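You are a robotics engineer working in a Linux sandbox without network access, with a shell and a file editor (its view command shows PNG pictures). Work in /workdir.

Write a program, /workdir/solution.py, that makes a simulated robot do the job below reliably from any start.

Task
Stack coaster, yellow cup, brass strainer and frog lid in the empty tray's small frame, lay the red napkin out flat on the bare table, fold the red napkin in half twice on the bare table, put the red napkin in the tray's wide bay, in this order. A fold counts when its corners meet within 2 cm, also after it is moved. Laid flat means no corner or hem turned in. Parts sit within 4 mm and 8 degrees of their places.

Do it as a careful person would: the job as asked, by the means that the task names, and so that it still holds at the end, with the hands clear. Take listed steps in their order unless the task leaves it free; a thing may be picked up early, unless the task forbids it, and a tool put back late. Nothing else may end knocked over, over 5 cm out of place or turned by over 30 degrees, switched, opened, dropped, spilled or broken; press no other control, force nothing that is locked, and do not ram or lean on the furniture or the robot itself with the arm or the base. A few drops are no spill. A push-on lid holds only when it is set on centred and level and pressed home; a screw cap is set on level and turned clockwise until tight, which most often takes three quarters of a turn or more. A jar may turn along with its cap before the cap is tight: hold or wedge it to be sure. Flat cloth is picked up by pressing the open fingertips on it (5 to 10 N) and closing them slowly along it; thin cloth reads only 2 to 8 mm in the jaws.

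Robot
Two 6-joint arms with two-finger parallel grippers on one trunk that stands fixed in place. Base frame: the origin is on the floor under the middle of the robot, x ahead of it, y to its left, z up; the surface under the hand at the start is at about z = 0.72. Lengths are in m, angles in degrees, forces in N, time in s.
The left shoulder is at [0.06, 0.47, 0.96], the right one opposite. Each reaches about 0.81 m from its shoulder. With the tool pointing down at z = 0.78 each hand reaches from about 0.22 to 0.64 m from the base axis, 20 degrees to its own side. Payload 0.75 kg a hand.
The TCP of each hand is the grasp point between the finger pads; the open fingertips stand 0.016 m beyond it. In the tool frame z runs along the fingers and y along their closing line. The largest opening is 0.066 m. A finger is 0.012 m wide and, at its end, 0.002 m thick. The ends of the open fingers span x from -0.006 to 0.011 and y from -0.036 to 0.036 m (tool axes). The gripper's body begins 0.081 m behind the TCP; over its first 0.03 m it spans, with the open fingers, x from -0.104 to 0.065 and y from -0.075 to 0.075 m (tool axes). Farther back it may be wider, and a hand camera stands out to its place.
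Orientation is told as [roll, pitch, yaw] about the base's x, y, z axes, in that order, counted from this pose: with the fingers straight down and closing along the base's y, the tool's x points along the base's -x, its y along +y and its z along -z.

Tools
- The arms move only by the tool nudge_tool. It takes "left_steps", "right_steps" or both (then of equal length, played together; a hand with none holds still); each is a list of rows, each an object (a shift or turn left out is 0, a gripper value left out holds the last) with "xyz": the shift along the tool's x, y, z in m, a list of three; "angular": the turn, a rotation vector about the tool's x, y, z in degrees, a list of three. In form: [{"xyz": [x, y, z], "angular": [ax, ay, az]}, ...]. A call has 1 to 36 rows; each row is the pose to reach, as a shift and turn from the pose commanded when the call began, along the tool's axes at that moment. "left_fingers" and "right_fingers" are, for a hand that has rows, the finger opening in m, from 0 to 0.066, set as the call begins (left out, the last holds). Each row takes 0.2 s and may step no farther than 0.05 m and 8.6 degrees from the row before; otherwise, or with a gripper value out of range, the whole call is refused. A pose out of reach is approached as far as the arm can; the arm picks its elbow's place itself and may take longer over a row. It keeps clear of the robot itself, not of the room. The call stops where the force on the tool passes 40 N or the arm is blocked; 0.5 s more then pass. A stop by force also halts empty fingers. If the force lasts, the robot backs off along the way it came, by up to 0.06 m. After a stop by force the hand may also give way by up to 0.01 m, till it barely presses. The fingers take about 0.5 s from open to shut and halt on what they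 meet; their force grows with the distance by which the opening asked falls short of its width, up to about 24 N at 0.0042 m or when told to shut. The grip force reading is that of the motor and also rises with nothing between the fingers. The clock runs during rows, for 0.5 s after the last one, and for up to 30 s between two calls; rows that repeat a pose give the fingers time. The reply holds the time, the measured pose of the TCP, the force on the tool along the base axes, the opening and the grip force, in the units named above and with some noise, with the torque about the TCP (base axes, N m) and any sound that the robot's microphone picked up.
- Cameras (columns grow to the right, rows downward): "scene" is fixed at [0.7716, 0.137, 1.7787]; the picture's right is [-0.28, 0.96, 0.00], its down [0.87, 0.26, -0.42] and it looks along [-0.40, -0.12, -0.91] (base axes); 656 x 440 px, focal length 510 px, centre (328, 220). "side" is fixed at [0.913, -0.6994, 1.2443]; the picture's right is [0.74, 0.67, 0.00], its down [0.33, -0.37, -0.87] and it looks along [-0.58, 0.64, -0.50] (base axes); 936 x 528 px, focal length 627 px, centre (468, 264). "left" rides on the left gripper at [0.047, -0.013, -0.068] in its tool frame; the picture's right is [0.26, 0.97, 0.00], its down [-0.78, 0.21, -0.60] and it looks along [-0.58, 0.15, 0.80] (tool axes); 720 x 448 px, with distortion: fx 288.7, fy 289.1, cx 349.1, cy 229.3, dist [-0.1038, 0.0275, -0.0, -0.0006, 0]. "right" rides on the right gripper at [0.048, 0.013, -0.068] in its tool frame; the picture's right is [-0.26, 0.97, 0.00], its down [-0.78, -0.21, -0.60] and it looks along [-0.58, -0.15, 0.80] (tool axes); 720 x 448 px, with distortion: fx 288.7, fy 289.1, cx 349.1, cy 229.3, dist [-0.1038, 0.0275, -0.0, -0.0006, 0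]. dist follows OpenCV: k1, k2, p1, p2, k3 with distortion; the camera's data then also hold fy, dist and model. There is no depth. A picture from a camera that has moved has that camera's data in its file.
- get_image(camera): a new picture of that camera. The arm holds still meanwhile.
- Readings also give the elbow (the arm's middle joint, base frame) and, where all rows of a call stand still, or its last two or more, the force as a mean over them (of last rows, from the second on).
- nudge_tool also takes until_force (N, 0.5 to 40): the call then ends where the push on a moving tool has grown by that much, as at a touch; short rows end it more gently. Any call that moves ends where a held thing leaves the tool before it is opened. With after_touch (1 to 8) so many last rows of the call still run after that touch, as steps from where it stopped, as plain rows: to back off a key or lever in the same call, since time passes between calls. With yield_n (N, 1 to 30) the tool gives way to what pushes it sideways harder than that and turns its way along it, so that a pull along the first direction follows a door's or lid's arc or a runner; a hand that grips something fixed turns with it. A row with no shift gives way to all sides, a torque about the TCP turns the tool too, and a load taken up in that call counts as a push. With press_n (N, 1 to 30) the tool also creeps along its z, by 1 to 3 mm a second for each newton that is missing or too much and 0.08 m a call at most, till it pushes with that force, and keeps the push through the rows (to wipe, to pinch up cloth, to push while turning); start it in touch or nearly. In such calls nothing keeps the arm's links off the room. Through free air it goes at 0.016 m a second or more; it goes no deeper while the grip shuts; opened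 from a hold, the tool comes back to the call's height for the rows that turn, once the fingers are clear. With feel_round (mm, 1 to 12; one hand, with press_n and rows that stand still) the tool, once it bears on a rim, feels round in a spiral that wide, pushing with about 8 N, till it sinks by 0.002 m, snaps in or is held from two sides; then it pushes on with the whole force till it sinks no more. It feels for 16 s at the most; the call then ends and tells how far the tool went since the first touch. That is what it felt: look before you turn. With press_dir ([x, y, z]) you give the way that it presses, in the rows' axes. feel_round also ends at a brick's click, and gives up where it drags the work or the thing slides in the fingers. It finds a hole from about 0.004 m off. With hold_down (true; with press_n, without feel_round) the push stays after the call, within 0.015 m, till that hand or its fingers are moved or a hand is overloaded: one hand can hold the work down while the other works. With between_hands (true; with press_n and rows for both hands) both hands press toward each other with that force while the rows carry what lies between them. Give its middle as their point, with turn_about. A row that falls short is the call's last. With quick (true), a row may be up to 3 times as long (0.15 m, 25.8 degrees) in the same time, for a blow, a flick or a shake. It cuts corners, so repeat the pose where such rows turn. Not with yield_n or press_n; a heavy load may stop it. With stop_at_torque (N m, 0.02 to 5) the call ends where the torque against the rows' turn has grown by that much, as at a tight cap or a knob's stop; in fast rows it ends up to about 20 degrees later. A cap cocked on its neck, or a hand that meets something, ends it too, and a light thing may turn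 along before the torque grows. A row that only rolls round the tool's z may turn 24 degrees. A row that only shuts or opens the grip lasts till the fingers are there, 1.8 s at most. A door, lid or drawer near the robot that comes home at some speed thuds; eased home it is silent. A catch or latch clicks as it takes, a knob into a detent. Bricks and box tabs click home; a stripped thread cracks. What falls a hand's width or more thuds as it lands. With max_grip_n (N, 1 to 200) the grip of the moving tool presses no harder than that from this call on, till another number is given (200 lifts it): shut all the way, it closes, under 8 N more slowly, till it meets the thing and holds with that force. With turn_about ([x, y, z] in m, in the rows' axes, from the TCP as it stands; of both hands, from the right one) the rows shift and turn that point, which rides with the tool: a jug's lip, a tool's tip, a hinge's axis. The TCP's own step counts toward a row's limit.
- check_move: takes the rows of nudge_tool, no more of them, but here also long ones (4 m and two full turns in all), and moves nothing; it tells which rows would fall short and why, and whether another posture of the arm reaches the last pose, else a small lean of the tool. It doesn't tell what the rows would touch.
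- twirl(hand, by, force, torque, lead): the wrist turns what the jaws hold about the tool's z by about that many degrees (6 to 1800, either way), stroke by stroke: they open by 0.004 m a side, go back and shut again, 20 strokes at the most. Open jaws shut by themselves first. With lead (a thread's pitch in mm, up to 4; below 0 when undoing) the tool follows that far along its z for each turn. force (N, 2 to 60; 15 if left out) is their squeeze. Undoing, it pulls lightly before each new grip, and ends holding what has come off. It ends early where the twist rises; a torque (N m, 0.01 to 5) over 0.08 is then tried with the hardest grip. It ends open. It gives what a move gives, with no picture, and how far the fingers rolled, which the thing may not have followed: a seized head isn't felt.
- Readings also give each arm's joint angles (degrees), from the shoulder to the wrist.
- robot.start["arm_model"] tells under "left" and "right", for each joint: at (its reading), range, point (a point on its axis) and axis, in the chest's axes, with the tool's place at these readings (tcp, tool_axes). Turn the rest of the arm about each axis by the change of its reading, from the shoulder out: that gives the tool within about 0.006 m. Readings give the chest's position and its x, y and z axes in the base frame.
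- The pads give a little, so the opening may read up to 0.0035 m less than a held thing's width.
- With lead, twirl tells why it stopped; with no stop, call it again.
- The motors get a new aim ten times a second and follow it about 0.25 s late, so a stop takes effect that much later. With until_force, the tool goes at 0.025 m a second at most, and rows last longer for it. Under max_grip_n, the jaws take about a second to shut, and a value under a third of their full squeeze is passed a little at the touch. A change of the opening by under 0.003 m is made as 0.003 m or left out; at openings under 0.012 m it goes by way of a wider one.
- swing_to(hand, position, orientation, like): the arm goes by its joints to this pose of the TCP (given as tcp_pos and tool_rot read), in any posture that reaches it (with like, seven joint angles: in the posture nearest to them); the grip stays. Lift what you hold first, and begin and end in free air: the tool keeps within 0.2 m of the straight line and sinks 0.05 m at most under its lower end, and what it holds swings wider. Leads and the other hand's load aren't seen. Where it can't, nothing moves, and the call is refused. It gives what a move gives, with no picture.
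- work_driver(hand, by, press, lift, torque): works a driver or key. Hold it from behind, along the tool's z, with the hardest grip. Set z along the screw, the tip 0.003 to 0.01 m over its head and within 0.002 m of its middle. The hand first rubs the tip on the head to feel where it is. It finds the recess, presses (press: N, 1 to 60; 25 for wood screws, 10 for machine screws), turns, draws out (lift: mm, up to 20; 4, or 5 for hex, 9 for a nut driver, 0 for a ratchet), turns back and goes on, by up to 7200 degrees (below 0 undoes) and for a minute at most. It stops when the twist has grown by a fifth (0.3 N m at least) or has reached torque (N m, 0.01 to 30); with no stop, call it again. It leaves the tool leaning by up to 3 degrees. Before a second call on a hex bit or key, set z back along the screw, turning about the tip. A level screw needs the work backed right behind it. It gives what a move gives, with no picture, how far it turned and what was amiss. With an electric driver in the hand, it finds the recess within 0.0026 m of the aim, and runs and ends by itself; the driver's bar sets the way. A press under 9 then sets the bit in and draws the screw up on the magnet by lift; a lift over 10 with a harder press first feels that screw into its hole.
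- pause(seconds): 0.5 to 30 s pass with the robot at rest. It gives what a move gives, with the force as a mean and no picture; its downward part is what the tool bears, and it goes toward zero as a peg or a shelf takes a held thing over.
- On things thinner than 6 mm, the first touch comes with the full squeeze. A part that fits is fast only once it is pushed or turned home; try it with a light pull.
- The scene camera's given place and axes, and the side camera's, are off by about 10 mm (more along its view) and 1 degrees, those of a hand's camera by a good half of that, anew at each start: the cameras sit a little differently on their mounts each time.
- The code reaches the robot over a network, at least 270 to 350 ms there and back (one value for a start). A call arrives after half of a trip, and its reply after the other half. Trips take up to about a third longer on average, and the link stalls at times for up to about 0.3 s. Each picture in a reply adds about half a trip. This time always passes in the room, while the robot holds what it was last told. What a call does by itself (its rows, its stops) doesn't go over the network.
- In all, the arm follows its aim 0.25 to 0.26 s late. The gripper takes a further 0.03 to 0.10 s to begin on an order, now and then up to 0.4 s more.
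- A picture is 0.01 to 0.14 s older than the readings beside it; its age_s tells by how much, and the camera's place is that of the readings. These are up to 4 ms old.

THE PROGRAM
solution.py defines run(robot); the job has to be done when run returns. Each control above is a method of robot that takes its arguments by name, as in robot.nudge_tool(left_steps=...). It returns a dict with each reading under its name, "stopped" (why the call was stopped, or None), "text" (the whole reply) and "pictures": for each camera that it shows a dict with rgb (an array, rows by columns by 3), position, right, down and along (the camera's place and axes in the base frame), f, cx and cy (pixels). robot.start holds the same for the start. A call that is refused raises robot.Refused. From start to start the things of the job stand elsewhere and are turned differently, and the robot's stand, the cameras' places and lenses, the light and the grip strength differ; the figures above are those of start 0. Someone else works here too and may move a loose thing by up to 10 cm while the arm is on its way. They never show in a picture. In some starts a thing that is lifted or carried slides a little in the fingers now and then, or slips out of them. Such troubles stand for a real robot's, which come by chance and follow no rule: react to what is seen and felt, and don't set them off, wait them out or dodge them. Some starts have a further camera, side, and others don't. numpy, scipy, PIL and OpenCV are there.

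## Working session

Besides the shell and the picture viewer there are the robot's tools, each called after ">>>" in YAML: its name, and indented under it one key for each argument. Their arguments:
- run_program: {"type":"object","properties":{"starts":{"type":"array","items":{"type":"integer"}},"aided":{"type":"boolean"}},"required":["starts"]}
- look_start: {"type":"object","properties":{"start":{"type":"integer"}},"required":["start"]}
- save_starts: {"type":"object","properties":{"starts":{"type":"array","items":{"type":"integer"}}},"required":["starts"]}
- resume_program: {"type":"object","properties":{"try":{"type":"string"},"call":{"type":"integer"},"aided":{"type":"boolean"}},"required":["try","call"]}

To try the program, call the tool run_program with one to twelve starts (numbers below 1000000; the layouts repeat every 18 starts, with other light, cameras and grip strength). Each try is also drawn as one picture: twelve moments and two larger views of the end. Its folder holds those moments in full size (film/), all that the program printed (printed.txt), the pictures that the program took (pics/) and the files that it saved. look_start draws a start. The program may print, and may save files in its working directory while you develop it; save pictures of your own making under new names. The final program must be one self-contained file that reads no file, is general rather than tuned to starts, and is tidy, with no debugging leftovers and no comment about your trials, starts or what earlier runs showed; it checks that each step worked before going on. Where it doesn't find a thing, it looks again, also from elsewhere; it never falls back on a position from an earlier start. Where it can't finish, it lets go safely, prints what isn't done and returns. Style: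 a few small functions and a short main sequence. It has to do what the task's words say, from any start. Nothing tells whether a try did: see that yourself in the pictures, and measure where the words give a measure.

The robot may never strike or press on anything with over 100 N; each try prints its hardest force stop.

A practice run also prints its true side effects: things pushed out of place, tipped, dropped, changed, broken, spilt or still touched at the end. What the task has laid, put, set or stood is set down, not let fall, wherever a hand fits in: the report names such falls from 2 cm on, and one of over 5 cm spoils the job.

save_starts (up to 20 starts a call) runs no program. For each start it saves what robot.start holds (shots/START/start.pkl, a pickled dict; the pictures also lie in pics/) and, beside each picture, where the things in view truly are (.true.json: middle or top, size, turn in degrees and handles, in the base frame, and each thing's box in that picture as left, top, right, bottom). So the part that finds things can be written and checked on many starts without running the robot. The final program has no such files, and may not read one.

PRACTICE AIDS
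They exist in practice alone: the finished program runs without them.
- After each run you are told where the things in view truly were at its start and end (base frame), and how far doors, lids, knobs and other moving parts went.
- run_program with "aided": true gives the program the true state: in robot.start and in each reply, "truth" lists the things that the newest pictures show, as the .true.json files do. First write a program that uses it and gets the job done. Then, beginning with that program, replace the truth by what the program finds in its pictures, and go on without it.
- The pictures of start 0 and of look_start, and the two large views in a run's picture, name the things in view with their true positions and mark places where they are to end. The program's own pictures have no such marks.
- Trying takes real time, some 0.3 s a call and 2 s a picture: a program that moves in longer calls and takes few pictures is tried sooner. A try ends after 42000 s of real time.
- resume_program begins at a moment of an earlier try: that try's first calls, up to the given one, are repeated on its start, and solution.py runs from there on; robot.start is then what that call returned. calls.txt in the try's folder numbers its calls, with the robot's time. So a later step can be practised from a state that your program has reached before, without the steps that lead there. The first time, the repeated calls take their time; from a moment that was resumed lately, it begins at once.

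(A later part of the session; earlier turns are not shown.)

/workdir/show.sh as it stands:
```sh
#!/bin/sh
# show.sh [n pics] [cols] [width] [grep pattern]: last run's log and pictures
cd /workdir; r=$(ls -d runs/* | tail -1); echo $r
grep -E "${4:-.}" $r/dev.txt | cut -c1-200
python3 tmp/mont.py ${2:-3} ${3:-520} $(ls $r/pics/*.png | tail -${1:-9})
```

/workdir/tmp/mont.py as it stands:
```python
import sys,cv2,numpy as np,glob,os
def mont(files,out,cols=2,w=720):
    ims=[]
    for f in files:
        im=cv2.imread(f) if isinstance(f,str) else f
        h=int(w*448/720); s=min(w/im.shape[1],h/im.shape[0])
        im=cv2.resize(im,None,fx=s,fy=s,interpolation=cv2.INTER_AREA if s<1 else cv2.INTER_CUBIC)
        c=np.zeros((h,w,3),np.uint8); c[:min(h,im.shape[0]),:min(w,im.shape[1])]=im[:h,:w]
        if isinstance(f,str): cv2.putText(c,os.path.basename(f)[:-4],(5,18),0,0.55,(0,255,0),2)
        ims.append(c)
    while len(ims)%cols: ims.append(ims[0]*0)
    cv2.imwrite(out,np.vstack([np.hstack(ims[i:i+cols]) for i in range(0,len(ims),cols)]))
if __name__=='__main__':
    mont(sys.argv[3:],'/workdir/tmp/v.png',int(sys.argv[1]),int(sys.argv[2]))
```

>>> resume_program:
  try: "043_start0"
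  call: 149
  aided: true

```text
start 0: the program ran to its end; ended at 260 s after 20 calls; force stops 0; side effects: cup lotus was pushed out of place; dish frog was pushed out of place; cup carved was pushed out of place; picture: runs/054_start0/film.png
truly, at the start (base frame, m): wooden coaster middle [0.597, 0.286, 0.728], turned 164.0 degrees; yellow guest cup middle [0.587, 0.156, 0.745], turned 103.0 degrees; brass strainer middle [0.428, 0.124, 0.736], turned 94.0 degrees; frog lid middle [0.366, 0.035, 0.737], turned -45.0 degrees; red napkin middle [0.399, -0.296, 0.738], its own corners [[0.318, -0.228, 0.749], [0.323, -0.365, 0.748], [0.481, -0.365, 0.725], [0.466, -0.215, 0.73]], 31% lying open; bare table top [0.493, 0.04, 0.72], turned -90.0 degrees; tray's wide bay top [0.385, 0.364, 0.726], turned -90.0 degrees; guest tray middle [0.385, 0.32, 0.728], turned -90.0 degrees; bamboo dish middle [0.401, -0.297, 0.731], turned -86.0 degrees; spare wooden slat middle [0.692, 0.385, 0.886], turned -90.0 degrees; white-rimmed tasting cup middle [0.795, 0.153, 0.754], turned -160.0 degrees
truly, at the end (base frame, m): wooden coaster middle [0.665, 0.268, 0.728], turned 167.0 degrees; yellow guest cup middle [0.387, 0.229, 0.751], turned 134.0 degrees; brass strainer middle [0.387, 0.229, 0.77], turned 136.0 degrees; frog lid middle [0.387, 0.228, 0.797], turned 10.0 degrees; red napkin middle [0.524, 0.021, 0.726], its own corners [[0.569, 0.163, 0.727], [0.551, 0.148, 0.723], [0.608, -0.085, 0.739], [0.58, -0.11, 0.73]], 47% lying open; bare table top [0.493, 0.04, 0.72], turned -90.0 degrees; tray's wide bay top [0.385, 0.364, 0.726], turned -90.0 degrees; guest tray middle [0.385, 0.32, 0.728], turned -90.0 degrees; white-rimmed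 tasting cup middle [0.795, 0.153, 0.754], turned -160.0 degrees; moss-glazed tasting cup middle [0.799, -0.031, 0.754], turned 150.0 degrees; bamboo dish middle [0.402, -0.297, 0.731], turned -86.0 degrees; black tasting cup middle [0.824, -0.13, 0.756], turned 125.0 degrees; wooden tea tray middle [0.815, 0.015, 0.73], turned -91.0 degrees; pitted tasting cup middle [0.827, 0.057, 0.756], turned 175.0 degrees; spare wooden slat middle [0.688, 0.399, 0.885], turned -92.0 degrees; tea serving jug middle [0.813, -0.269, 0.764], turned -130.0 degrees
```

```bash
cd /workdir && ./show.sh 7 3 600 'RES|NAP|rror|miss'; tail -5 runs/054*/printed.txt; tail -1 runs/054*/calls.txt
```

```text
runs/054_start0
RES Q dict(yaw=140)
NAP [[0.566, 0.159, 0.732], [0.305, 0.141, 0.721], [0.315, -0.127, 0.721], [0.581, -0.113, 0.731]] 0.95 0.734
   miss l [ 0.8 -0.3  5.2]
   miss r [1.9 0.1 6.7]
   miss l [-0.3 -2.6  1.7]
   miss r [-0.4  2.7  0.8]
RES sweep left [-0. -3.  1.] [-0. -4. -2.] [-3. -8. -2.] w 0.0016
RES sweep right [ 0.  4. -0.] [ 0.  4. -1.] [-1.  6. -1.] w 0.0014
   miss l [ 2.4  4.7 -1.3]
   miss r [-0.9 -1.9 -3.1]
   miss l [-2.  -2.4 -1. ]
   miss r [-1.8 -0.8 -1. ]
NAP [[0.566, 0.164, 0.727], [0.449, 0.143, 0.822], [0.458, -0.115, 0.827], [0.578, -0.111, 0.73]] 0.5 0.833
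   miss l [-4.1 -3.5 -2.9]
   miss r [-6.5  3.1 -1.8]
NAP [[0.566, 0.164, 0.727], [0.543, 0.144, 0.758], [0.547, -0.101, 0.761], [0.578, -0.111, 0.73]] 0.43 0.767
   miss l [-5.7 -4.5 -2.6]
   miss r [-4.6  2.4 -2.1]
NAP [[0.568, 0.163, 0.729], [0.558, 0.144, 0.745], [0.566, -0.1, 0.748], [0.58, -0.11, 0.73]] 0.43 0.754
RES held [array([-11., -18.,  16.]), array([-13.,  11.,  18.])] 0.22915278477059753
   miss l [-1.9  2.8 -8.4]
   miss r [-1.3 -4.9 -8.7]
NAP [[0.569, 0.163, 0.727], [0.551, 0.148, 0.723], [0.608, -0.085, 0.739], [0.58, -0.11, 0.73]] 0.47 0.747
RES err [array([-19., -14.,  -4.]), array([29., 23.,  9.])] (array([ 23., 240.,  38., 273.]), array([251., 260.]))
169 259.3 s get_image
```

View /workdir/tmp/v.png

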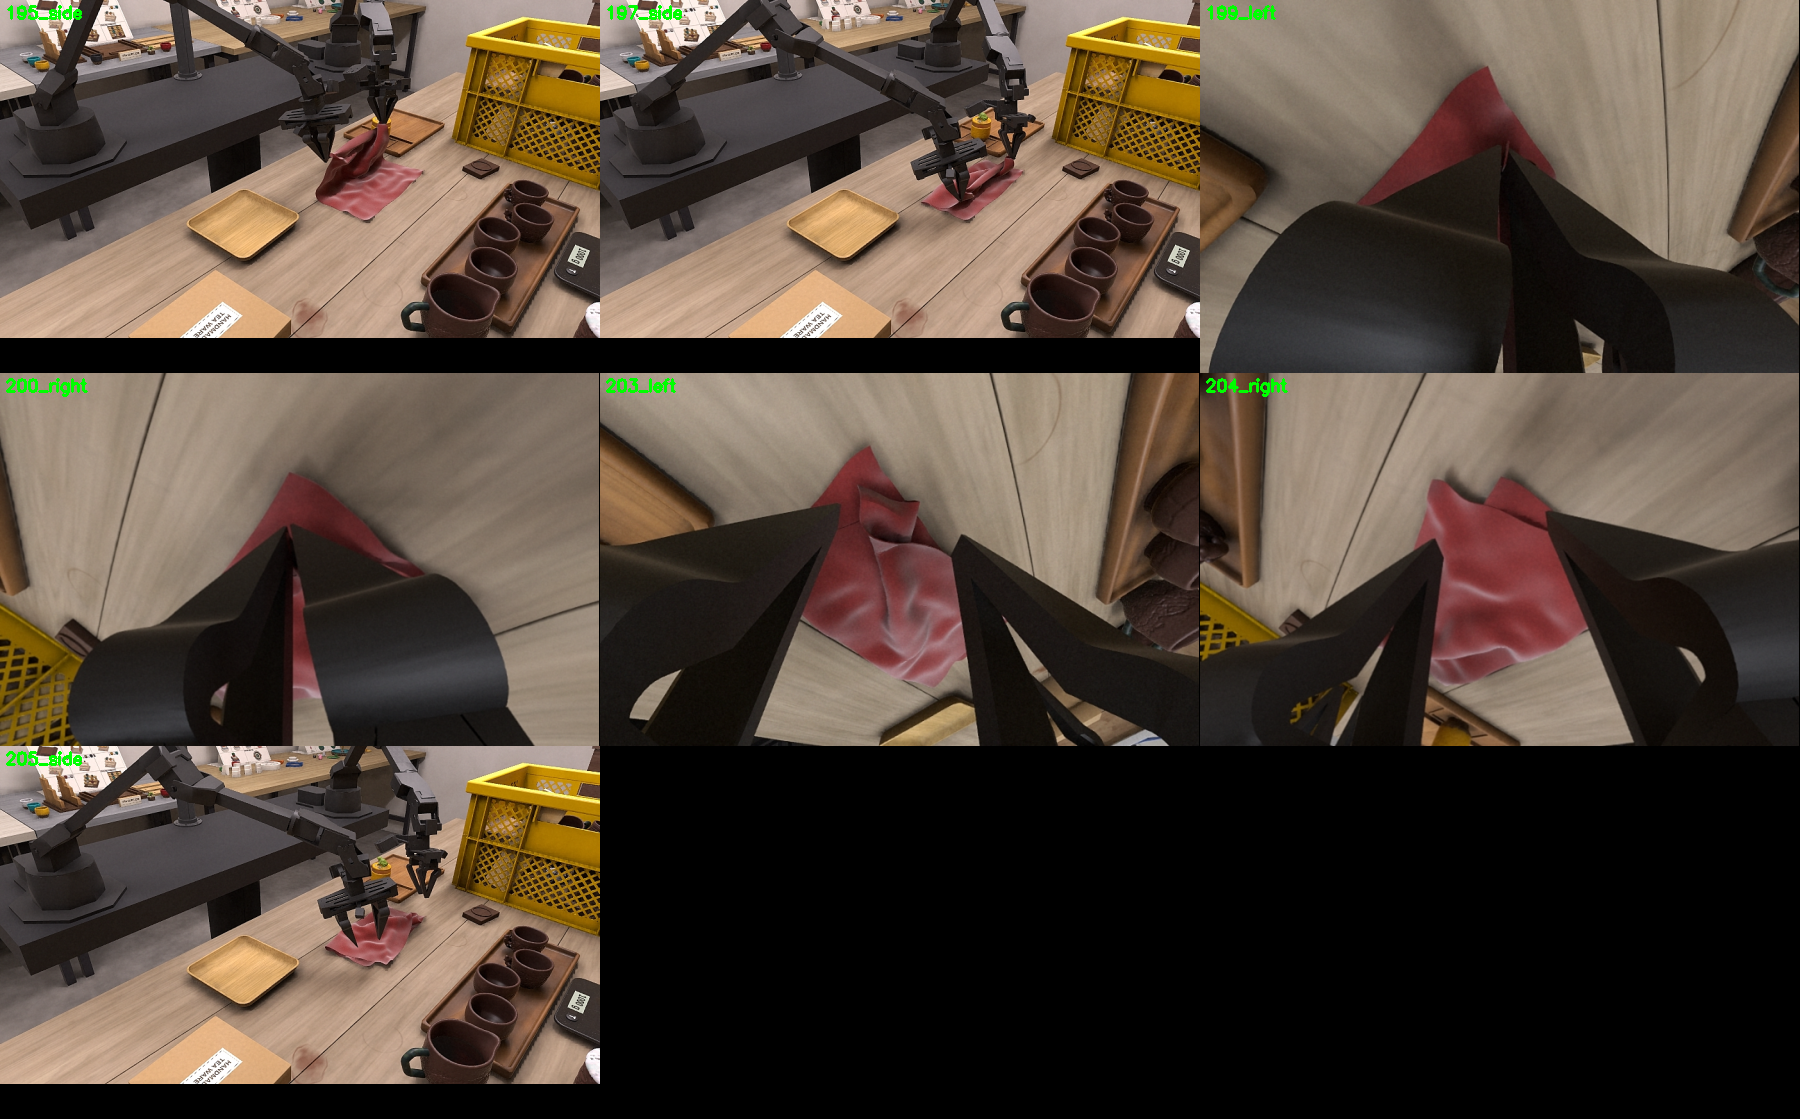

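```bash
cd /workdir && ls src dev && wc -l src/* dev/*.py
```

```text
dev:
cam.py
col.py
fit0.py
fit1.py
fit2.py
fric.py
hooks.py
kin.py
q.txt
sfm.py
x1.py
x2.py
x3.py
x4.py
x5.py

src:
a_base.py
b_robot.py
c_vision.py
   88 src/a_base.py
  149 src/b_robot.py
   70 src/c_vision.py
   20 dev/cam.py
   17 dev/col.py
  102 dev/fit0.py
   58 dev/fit1.py
   72 dev/fit2.py
   21 dev/fric.py
  106 dev/hooks.py
   28 dev/kin.py
   28 dev/sfm.py
   22 dev/x1.py
   18 dev/x2.py
    7 dev/x3.py
   13 dev/x4.py
   21 dev/x5.py
  840 total
```

```bash
cd /workdir && cat src/a_base.py src/b_robot.py src/c_vision.py
```

```text
"""Stacks a guest tea set in its tray, then lays out, folds and stows the napkin.

The scene camera finds things and checks each step; the hand cameras calibrate the arms
and measure close up. A hand's pose is that of the point between its fingertips.
Lengths are in metres and angles in degrees unless a comment says otherwise.
"""
import copy

import cv2
import numpy as np
from scipy import ndimage
from scipy.optimize import least_squares
from scipy.spatial.transform import Rotation

TABLE = 0.72                 # height of the table top
TIP = 0.016                  # fingertips beyond the TCP
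OPEN = 0.066                 # largest finger opening
UP = np.array([0.0, 0.0, 1.0])


class Trouble(Exception):
    """A step that could not be done."""


# ---------------------------------------------------------------- geometry

def turn(vector):
    """Rotation matrix of a rotation vector in radians."""
    return cv2.Rodrigues(np.asarray(vector, float))[0]


def frame(rotation=np.eye(3), position=(0, 0, 0)):
    pose = np.eye(4)
    pose[:3, :3], pose[:3, 3] = rotation, position
    return pose


def level(position, yaw=0.0):
    return frame(turn(UP * np.radians(yaw)), position)


def hand_pose(tip, yaw=0.0, lean=0.0):
    """Fingers down, closing across the heading yaw and leaning toward it."""
    return level(tip, yaw) @ frame(turn([0, -np.radians(lean), 0]) @ np.diag([-1.0, 1, -1]))


def shifted(pose, by):
    return frame(position=by) @ pose


def apply(pose, points):
    return np.asarray(points) @ pose[:3, :3].T + pose[:3, 3]


def gap(a, b):
    """Shift and rotation vector (radians) from pose a to pose b, in base axes."""
    return b[:3, 3] - a[:3, 3], Rotation.from_matrix(b[:3, :3] @ a[:3, :3].T).as_rotvec()


def between(a, b, share):
    shift, spin = gap(a, b)
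    return frame(turn(spin * share) @ a[:3, :3], a[:3, 3] + shift * share)


def norm(v):
    return np.linalg.norm(v, axis=-1)


def unit(v):
    return v / (norm(v)[..., None] + 1e-12)


def heading(v):
    return np.degrees(np.arctan2(v[1], v[0]))


def toward(yaw):
    return np.array([np.cos(np.radians(yaw)), np.sin(np.radians(yaw)), 0.0])


def wrap(angle, period=360):
    return (angle + period / 2) % period - period / 2


def at_height(point, height):
    return np.array([point[0], point[1], TABLE + height])




# ---------------------------------------------------------------- the robot

class Arm:
    """Kinematics of one arm, with its lag and the errors that its readings do not show."""

    JOINTS = [0, 1, 3, 4, 5, 6]
    # Spread of the errors: joint zeros (radians), base shift, camera shift and turn.
    SPREAD = np.array([.012, .008, .008, .04, .04, .05] + [.006] * 3 + [.004] * 3 + [.008] * 3)
    # How far friction lets each joint trail its command.
    PLAY = np.radians([.25, .7, .45, .2, .3, .25])

    def __init__(self, side, start):
        model, chest = start["arm_model"][side], np.array(start["chest position"])
        self.side = side
        self.zero = np.radians(model["at"])[self.JOINTS]
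        self.limits = np.radians(model["range"])[self.JOINTS]
        self.points = np.array(model["point"])[self.JOINTS] + chest
        self.axes = unit(np.array(model["axis"])[self.JOINTS])
        tool = Rotation.from_matrix(np.array(model["tool_axes"]).T).as_matrix()
        self.tool = frame(tool, model["tcp"] + chest) @ frame(position=UP * TIP)
        self.shoulder = self.points[1]
        self.error = np.zeros(len(self.SPREAD))
        self.note(start)
        self.sent, self.play = self.joints, np.zeros(6)

    def note(self, reply):
        angles = Rotation.from_euler("xyz", reply[self.side + "_tool_rot"], degrees=True)
        tcp = frame(angles.as_matrix() @ np.diag([-1.0, 1, -1]), reply[self.side + "_tcp_pos"])
        self.read = tcp @ frame(position=UP * TIP)
        self.joints = self.solve(self.read, np.radians(reply[self.side + "_joint angles"])[self.JOINTS])[0]
        self.width = reply[self.side + "_grip_width"]

    def chain(self, joints):
        """The hand's pose, and a point and the axis of each joint."""
        pose, points, axes = np.eye(4), [], []
        for point, axis, angle in zip(self.points, self.axes, joints - self.zero):
            points.append(apply(pose, point))
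            axes.append(pose[:3, :3] @ axis)
            spin = turn(axis * angle)
            pose = pose @ frame(spin, point - spin @ point)
        return pose @ self.tool, np.array(points), np.array(axes)

    def solve(self, pose, joints):
        """Joint angles near the given ones for a pose, and how far they miss it."""
        for _ in range(25):
            now, points, axes = self.chain(joints)
            miss = np.concatenate(gap(now, pose))
            if norm(miss) < 2e-5:
                break
            slope = np.hstack([np.cross(axes, now[:3, 3] - points), axes]).T
            step = slope.T @ np.linalg.solve(slope @ slope.T + 1e-4 * np.eye(6), miss)
            joints = np.clip(joints + step / max(1, 2 * norm(step)), *self.limits.T)
        return joints, norm(miss)

    def true_pose(self, joints, error):
        return shifted(self.chain(joints + error[:6])[0], error[6:9])

    @property
    def pose(self):
        return self.true_pose(self.joints, self.error)

    @property
    def tip(self):
        return self.pose[:3, 3]

    def lead(self, poses):
        """Joint commands that take the hand truly through the poses, and their share of play."""
        joints, anchor, play, out = self.joints, self.joints, self.play, []
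        for pose in poses:
            joints = self.solve(shifted(pose, -self.error[6:9]), joints + self.error[:6])[0] - self.error[:6]
            moved = np.abs(joints - anchor) > 0.001
            play = np.where(moved, self.PLAY * np.sign(joints - anchor), play)
            anchor = np.where(moved, joints, anchor)
            out.append((anchor + play, play))
        return out

    def row(self, joints):
        """The step from the last command to these joint angles, as nudge_tool takes it."""
        step = np.linalg.inv(self.chain(self.sent)[0]) @ self.chain(joints)[0]
        step = frame(position=UP * TIP) @ step @ frame(position=-UP * TIP)
        return {"xyz": step[:3, 3].tolist(),
                "angular": Rotation.from_matrix(step[:3, :3]).as_rotvec(degrees=True).tolist()}


class Rig:
    """Both arms and the cameras."""

    def __init__(self, robot):
        self.robot = robot
        self.left, self.right = Arm("left", robot.start), Arm("right", robot.start)
        self.arms = (self.left, self.right)

    def move(self, *stations, speed=0.14, grip=None, free=True, **options):
        """Takes the hands through stations, each a pose for every moving arm. True unless stopped.

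        What a free move misses, the next one makes up for; not so where a touch may hold it back.
        """
        arms = list(stations[0])
        dense = fill([{arm: arm.pose for arm in arms}, *stations], 0.2 * speed, 5.0)
        plans = {arm: arm.lead([station[arm] for station in dense]) for arm in arms}
        for first in range(0, len(dense), 36):
            part = {arm: plan[first:first + 36] for arm, plan in plans.items()}
            if not self.send({arm: [arm.row(q) for q, _ in plan] for arm, plan in part.items()}, grip, options):
                return False
            for arm, plan in part.items():
                arm.sent, arm.play = plan[-1]
        for arm in arms:
            if free:
                arm.sent = arm.joints + arm.play
        return True

    def send(self, rows, grip, options):
        call = dict(options)
        for arm in rows:
            call[arm.side + "_steps"] = rows[arm]
            if grip is not None:
                call[arm.side + "_fingers"] = float(grip)
        reply = self.robot.nudge_tool(**call)
        short = bool(reply["stopped"]) or "out of reach" in reply["text"]
        for arm in self.arms:
            arm.note(reply)
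            if arm in rows and (short or "press_n" in options):
                arm.sent = arm.joints + arm.play
        return not short

    def settle(self, goals, within=0.001, tries=3):
        """Repeats the move until the hands stand at their goals."""
        for _ in range(tries):
            if all(norm(arm.tip - goal[:3, 3]) < within for arm, goal in goals.items()):
                break
            self.move(goals, speed=0.05)

    def stay(self, arms, rows=1, grip=None, **options):
        self.send({arm: [{"xyz": [0, 0, 0]}] * rows for arm in arms}, grip, options)

    def press(self, arm, force, rows, grip=None):
        self.stay([arm], rows, grip, press_n=force, press_dir=(-arm.pose[2, :3]).tolist())


def fill(stations, shift, spin):
    """The stations after the first, with more between them so that no step exceeds shift or spin."""
    dense = []
    for last, goals in zip(stations, stations[1:]):
        gaps = [gap(last[arm], goals[arm]) for arm in goals]
        count = max(1, int(np.ceil(max(max(norm(s) / shift, np.degrees(norm(r)) / spin) for s, r in gaps))))
        dense += [{arm: between(last[arm], goals[arm], (k + 1) / count) for arm in goals} for k in range(count)]
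    return dense


# ---------------------------------------------------------------- pictures

class Stand:
    """The scene camera's mount: its shift and turn from the given place."""

    SPREAD = np.array([.015] * 3 + [.025] * 3)
    side = "scene"

    def __init__(self):
        self.error = np.zeros(6)


class View:
    """One picture, and the way between its pixels and the base frame."""

    def __init__(self, picture, mount):
        self.rgb, self.mount = np.asarray(picture["rgb"]), mount
        axes = np.array([picture["right"], picture["down"], picture["along"]]).T
        self.given = frame(Rotation.from_matrix(axes).as_matrix(), picture["position"])
        self.lens = np.array([[picture["f"], 0, picture["cx"]],
                              [0, picture.get("fy", picture["f"]), picture["cy"]], [0, 0, 1.0]])
        self.warp = np.array(picture.get("dist", np.zeros(5)), float)
        if isinstance(mount, Arm):
            self.joints, self.read, self.width = mount.joints, mount.read, mount.width
        self.pose = self.place(mount.error)

    def place(self, error):
        """The camera's pose, given the errors of what it is mounted on."""
        carrier, seat = np.eye(4), self.given
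        if isinstance(self.mount, Arm):
            carrier = self.mount.true_pose(self.joints, error)
            seat = np.linalg.inv(self.read) @ self.given
        return carrier @ frame(turn(error[-3:]) @ seat[:3, :3], seat[:3, 3] + error[-6:-3])

    def project(self, points, pose=None):
        """Pixels of points; those far outside the field of view stay far outside."""
        pose = self.pose if pose is None else pose
        seen = (np.asarray(points) - pose[:3, 3]) @ pose[:3, :3]
        depth = np.maximum(seen[..., 2], 1e-3)
        x, y = seen[..., 0] / depth, seen[..., 1] / depth
        k1, k2, p1, p2, k3 = self.warp
        r = np.minimum(x * x + y * y, 4)
        gain = 1 + r * (k1 + r * (k2 + r * k3))
        u = x * gain + 2 * p1 * x * y + p2 * (r + 2 * x * x)
        v = y * gain + 2 * p2 * x * y + p1 * (r + 2 * y * y)
        return np.stack([u, v], -1) * self.lens[[0, 1], [0, 1]] + self.lens[:2, 2]

    def rays(self, pixels):
        pixels = np.asarray(pixels, float).reshape(-1, 1, 2)
        flat = cv2.undistortPointsIter(pixels, self.lens, self.warp, None, None, (3, 30, 1e-9))[:, 0]
        return unit(np.c_[flat, np.ones(len(flat))] @ self.pose[:3, :3].T)

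    def ground(self, pixels, height=0.0):
        """Where the pixels' rays meet a level plane this high over the table."""
        rays, eye = self.rays(pixels), self.pose[:3, 3]
        return eye + rays * ((TABLE + height - eye[2]) / np.minimum(rays[:, 2], -1e-3))[:, None]

    def sample(self, image, points):
        """The image's values at a grid of points; zero outside it."""
        pixels = np.clip(self.project(points), -9, 9999).astype(np.float32)
        return cv2.remap(image, pixels[..., 0], pixels[..., 1], cv2.INTER_LINEAR)


def tints(rgb, blur=0.7):
    """Per pixel: log of red over green, of green over blue and of the brightness."""
    soft = cv2.GaussianBlur(rgb.astype(np.float32), (0, 0), blur) + 8
    logs = np.log(soft)
    return np.dstack([logs[..., 0] - logs[..., 1], logs[..., 1] - logs[..., 2], np.log(soft.mean(2))])
```

```bash
cd /workdir && cat dev/hooks.py && cat dev/x5.py
```

```text
# ---- dev hooks
import re, pickle, os, time, builtins, traceback
np.set_printoptions(precision=4,suppress=True,linewidth=200)
T0=time.time(); LOGF=open('dev.txt','w')
def log(*a):
    print(*a,file=LOGF); LOGF.flush()
class Spy:
    def __init__(s,robot):
        s.r=robot; s.start=robot.start; s.Refused=robot.Refused; s.n=0; s.T={}; s.last=robot.start; s.see(robot.start); s.pics=[]
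    def see(s,r):
        for t in r.get('truth',[]) or []: s.T[t['name']]=t
    def nudge_tool(s,**k):
        s.n+=1; r=s.r.nudge_tool(**k); s.see(r); s.last=r
        hs=[h for h in ('left','right') if h+'_steps' in k]
        log(f"#{s.n} t={r['t']} rt={time.time()-T0:.0f}",len(k[hs[0]+'_steps']),{a:b for a,b in k.items() if 'steps' not in a},*[f"{h[0]}:{r[h+'_tcp_pos']}{r[h+'_tool_rot']} F{r[h+'_force']} w{r[h+'_grip_width']}" for h in hs],r['stopped'] or '',[l for l in r['text'].split('\n') if not re.match(r't:|(left|right)_(tcp_pos|tool_rot|force|torque|grip_width|grip_force|joint angles|elbow):|chest |stops so|\w+ joints allow',l)] or '')
        return r
    def get_image(s,**k):
        s.n+=1; r=s.r.get_image(**k); s.see(r); log(f'#{s.n} pic',k)
        s.pics.append((s.n,k['camera'],{a:b for a,b in s.last.items() if a not in('pictures','arm_model')},{a:b for a,b in r['pictures'][k['camera']].items() if a!='rgb'},r.get('truth')))
        return r
    def __getattr__(s,a):
        def f(**k):
            s.n+=1; r=getattr(s.r,a)(**k); log(f'#{s.n}',a,r['text'][:300] if a=='check_move' else ''); return r
        return f
def load_cal(rig,run):
    for arm in rig.arms:
        p=pickle.load(open(f'/workdir/{run}/p2_{arm.side}.pkl','rb'))[0]
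        arm.error=np.r_[p[:6],p[18:21],p[6:12]]
        arm.error[4]+=p[16]*0.0
def nap(R,*cams):
    for c in cams or ['scene']: R.get_image(camera=c)
    t=R.T['red napkin']; log('NAP',t['own_corners'],t['lies_open'],t['top_z']); return np.array(t['own_corners'])
JL=[]
_move=Rig.move
def _spy_move(self,*st,**k):
    pre={a:(a.joints.copy(),a.play.copy()) for a in st[0]}; ok=_move(self,*st,**k)
    for a,g in st[-1].items():
        log('   miss',a.side[0],((a.tip-g[:3,3])*1000).round(1))
        JL.append((a.side,pre[a],a.sent.copy(),a.play.copy(),a.joints.copy(),k,ok))
    pickle.dump(JL,open('joints.pkl','wb')); return ok
Rig.move=_spy_move
def devrig(robot,run='runs/003_start0',start=0):
    R=Spy(robot)
    if 'arm_model' not in R.start:
        log('no arm model'); R.start=dict(R.start); R.start['arm_model']=pickle.load(open(f'/workdir/shots/{start}/start.pkl','rb'))['arm_model']
    rig=Rig(R)
    if run: load_cal(rig,run)
    return R,rig
def diag(c,i):
    d=unit(unit((c[i-1]-c[i])*[1,1,0])+unit((c[(i+1)%4]-c[i])*[1,1,0])); return d
def sides(c): return (norm((c-np.roll(c,-1,0))[:,:2])*1000).round(), (norm((c-np.roll(c,2,0))[:2,:2])*1000).round()
def hview(R,arm): return View(R.get_image(camera=arm.side)['pictures'][arm.side],arm)
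def redpts(v,h=.002):
    t=tints(v.rgb); m=((t[...,0]-t[...,1]>.22)&(v.rgb[...,0]>50)&(t[...,1]<.08)).astype(np.uint8); m=cv2.morphologyEx(m,cv2.MORPH_OPEN,np.ones((3,3)))
    cs=cv2.findContours(m,cv2.RETR_EXTERNAL,cv2.CHAIN_APPROX_NONE)[0]
    return v.ground(max(cs,key=cv2.contourArea)[:,0],h)
def popq():
    L=open('/workdir/dev/q.txt').read().strip().split('\n'); open('/workdir/dev/q.txt','w').write('\n'.join(L[1:])+'\n'); log('RES Q',L[0]); return eval(L[0])
EDGE=.011; FLOOR={'left':.0005,'right':.005}
def cpose(p,yaw,lean):
    g=hand_pose(np.zeros(3),yaw,lean); return shifted(g,np.array(p)-apply(g,[EDGE,0,0]))
def spose(a,corner,yaw,lean,bite,z=0):
    for le in np.arange(lean,61,2.):
        inn=min(.017,.003/np.tan(np.radians(max(le,1))))
        g=cpose(at_height(np.array([corner[0],corner[1],0])+toward(yaw)*(bite-inn),FLOOR[a.side]+z),yaw,le)
        if norm(apply(g,[0,0,-.216])-a.shoulder)<.572: return g
    log('RES FAR',a.side,corner,yaw,z); return g
def up(G,z): return {a:shifted(g,UP*z) for a,g in G.items()}
def now(arms): return {a:a.pose for a in arms}
def dsweep(R,rig,G,w=.05,press=6,pic=False,**k):
    rig.move(up(G,.06),up(G,.02),grip=w); rig.move(up(G,-.001),speed=.05,free=False)
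    for a,g in G.items():
        d0=(a.tip-g[:3,3])*1000
        rig.press(a,press,3); d1=(a.tip-g[:3,3])*1000
        if pic: R.get_image(camera=a.side)
        rig.press(a,press,2,0)
        log('RES sweep',a.side,d0.round(),d1.round(),((a.tip-g[:3,3])*1000).round(),'w',a.width)
        if pic: R.get_image(camera=a.side)
    return all(a.width>.0006 for a in G)
def pair(rig,mid,psi,half,z,lean,bite=.023,spread=45):
    """poses that put the held corners at mid +- half across heading psi"""
    mid=np.array([mid[0],mid[1],0]); le=lean if np.ndim(lean) else (lean,lean)
    return {a:spose(a,mid+s*half*toward(psi+90),psi-s*spread,l,bite,z) for a,s,l in zip(rig.arms,(1,-1),le)}
def seecorner(R,a,guess,yaw,h=.004,r=.05):
    P=redpts(hview(R,a),h); P=P[norm((P-guess)[:,:2])<r]; p=P[np.argmin(P@toward(yaw))]; log('RES see',a.side,((p-guess)*1000).round()[:2]); return p
def scenepts(R):
    return redpts(View(R.get_image(camera='scene')['pictures']['scene'],Stand()))
def span(rig): return norm(rig.left.tip-rig.right.tip)
def rpose(a,p,yaw,lean):
    """nearest pose in reach"""
    best=None
    for dy in (0,10,-10,20,-20,30,-30,40,-40):
        for le in np.arange(lean,50,3.):
            g=hand_pose(p,yaw+dy,le)
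            if norm(apply(g,[0,0,-.216])-a.shoulder)<.57:
                cost=abs(dy)+1.2*(le-lean)
                if best is None or cost<best[0]: best=(cost,g)
                break
    if best is None: log('RES FAR',a.side,p); return g
    return best[1]
def tips(rig,mid,psi,half,z,lean,spread=45):
    return {a:rpose(a,at_height(np.array([*mid[:2],0])+s*half*toward(psi+90),z+FLOOR[a.side]),psi-s*spread,lean) for a,s in zip(rig.arms,(1,-1))}
def spread4(c): return (max(norm(a-b) for a in c for b in c)*1000).round(), ((c-c.mean(0))*1000).round().tolist()
def tilted(tip,yaw,to,tilt):
    """heading yaw, fingers tilted toward heading `to`"""
    return frame(turn(-toward(to+90)*np.radians(tilt))@hand_pose(tip,yaw)[:3,:3],tip)
def spread4(c): return (max(norm(a-b) for a in c for b in c)*1000).round(), ((c-c.mean(0))*1000).round().tolist()
def run(robot):
    R,rig=devrig(robot); L,A=rig.arms
    c=nap(R); D=c[3]; M=np.array([.375,-.107,.725]); psi=45
    G={L:spose(L,D,psi-45,30,.022),A:spose(A,M,psi+45,30,.022)}
    rig.move(up(G,.10),up(G,.05),grip=.064); D=seecorner(R,L,D,0); M=seecorner(R,A,M,90)
    G={L:spose(L,D,psi-45,30,.024),A:spose(A,M,psi+45,30,.024)}
    if not dsweep(R,rig,G,.064,pic=True): return
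    log('RES span',span(rig)); H=span(rig)/2+.001
    rig.move(up(now(rig.arms),.04)); m=(L.tip+A.tip)/2
    mv=lambda *s,**k:(rig.move(*s,free=False,**k),log('RES span',span(rig)))
    mid=np.array([.36,0,0]); P=lambda s,z:tips(rig,mid+toward(psi)*s,psi,H,z,30)
    lift=tips(rig,m+toward(45)*.04,45,H,.18,30); psi=0
    mv(lift,tips(rig,[.34,-.01],20,H,.29,30),P(-.06,.28)); nap(R,'side')
    mv(P(-.04,.225),P(.02,.20),P(.14,.085),speed=.1); c=nap(R,'side','left','right')
    D=(c[0]+c[1])/2; log('RES free',c[0],c[1])
    psi=0; mid=D*[1,1,0]-toward(90)*(H+.012)
    mv(P(.08,.08),P(.03,.045),speed=.08); c=nap(R,'side','left','right'); log('RES held',spread4(c))
    mv(P(.014,.02),speed=.04); log('RES held',spread4(nap(R)))
    rig.stay(rig.arms,1,.05); rig.move(up(now(rig.arms),.05),speed=.08); c=nap(R,'left','right','side'); log('RES err',spread4(c))
    rig.move(up(now(rig.arms),.05),{L:hand_pose([.28,.12,.88],-45,20),A:hand_pose([.26,-.25,.88],45,10)}); c=nap(R,'scene','side'); log('RES',R.T['red napkin'])
```

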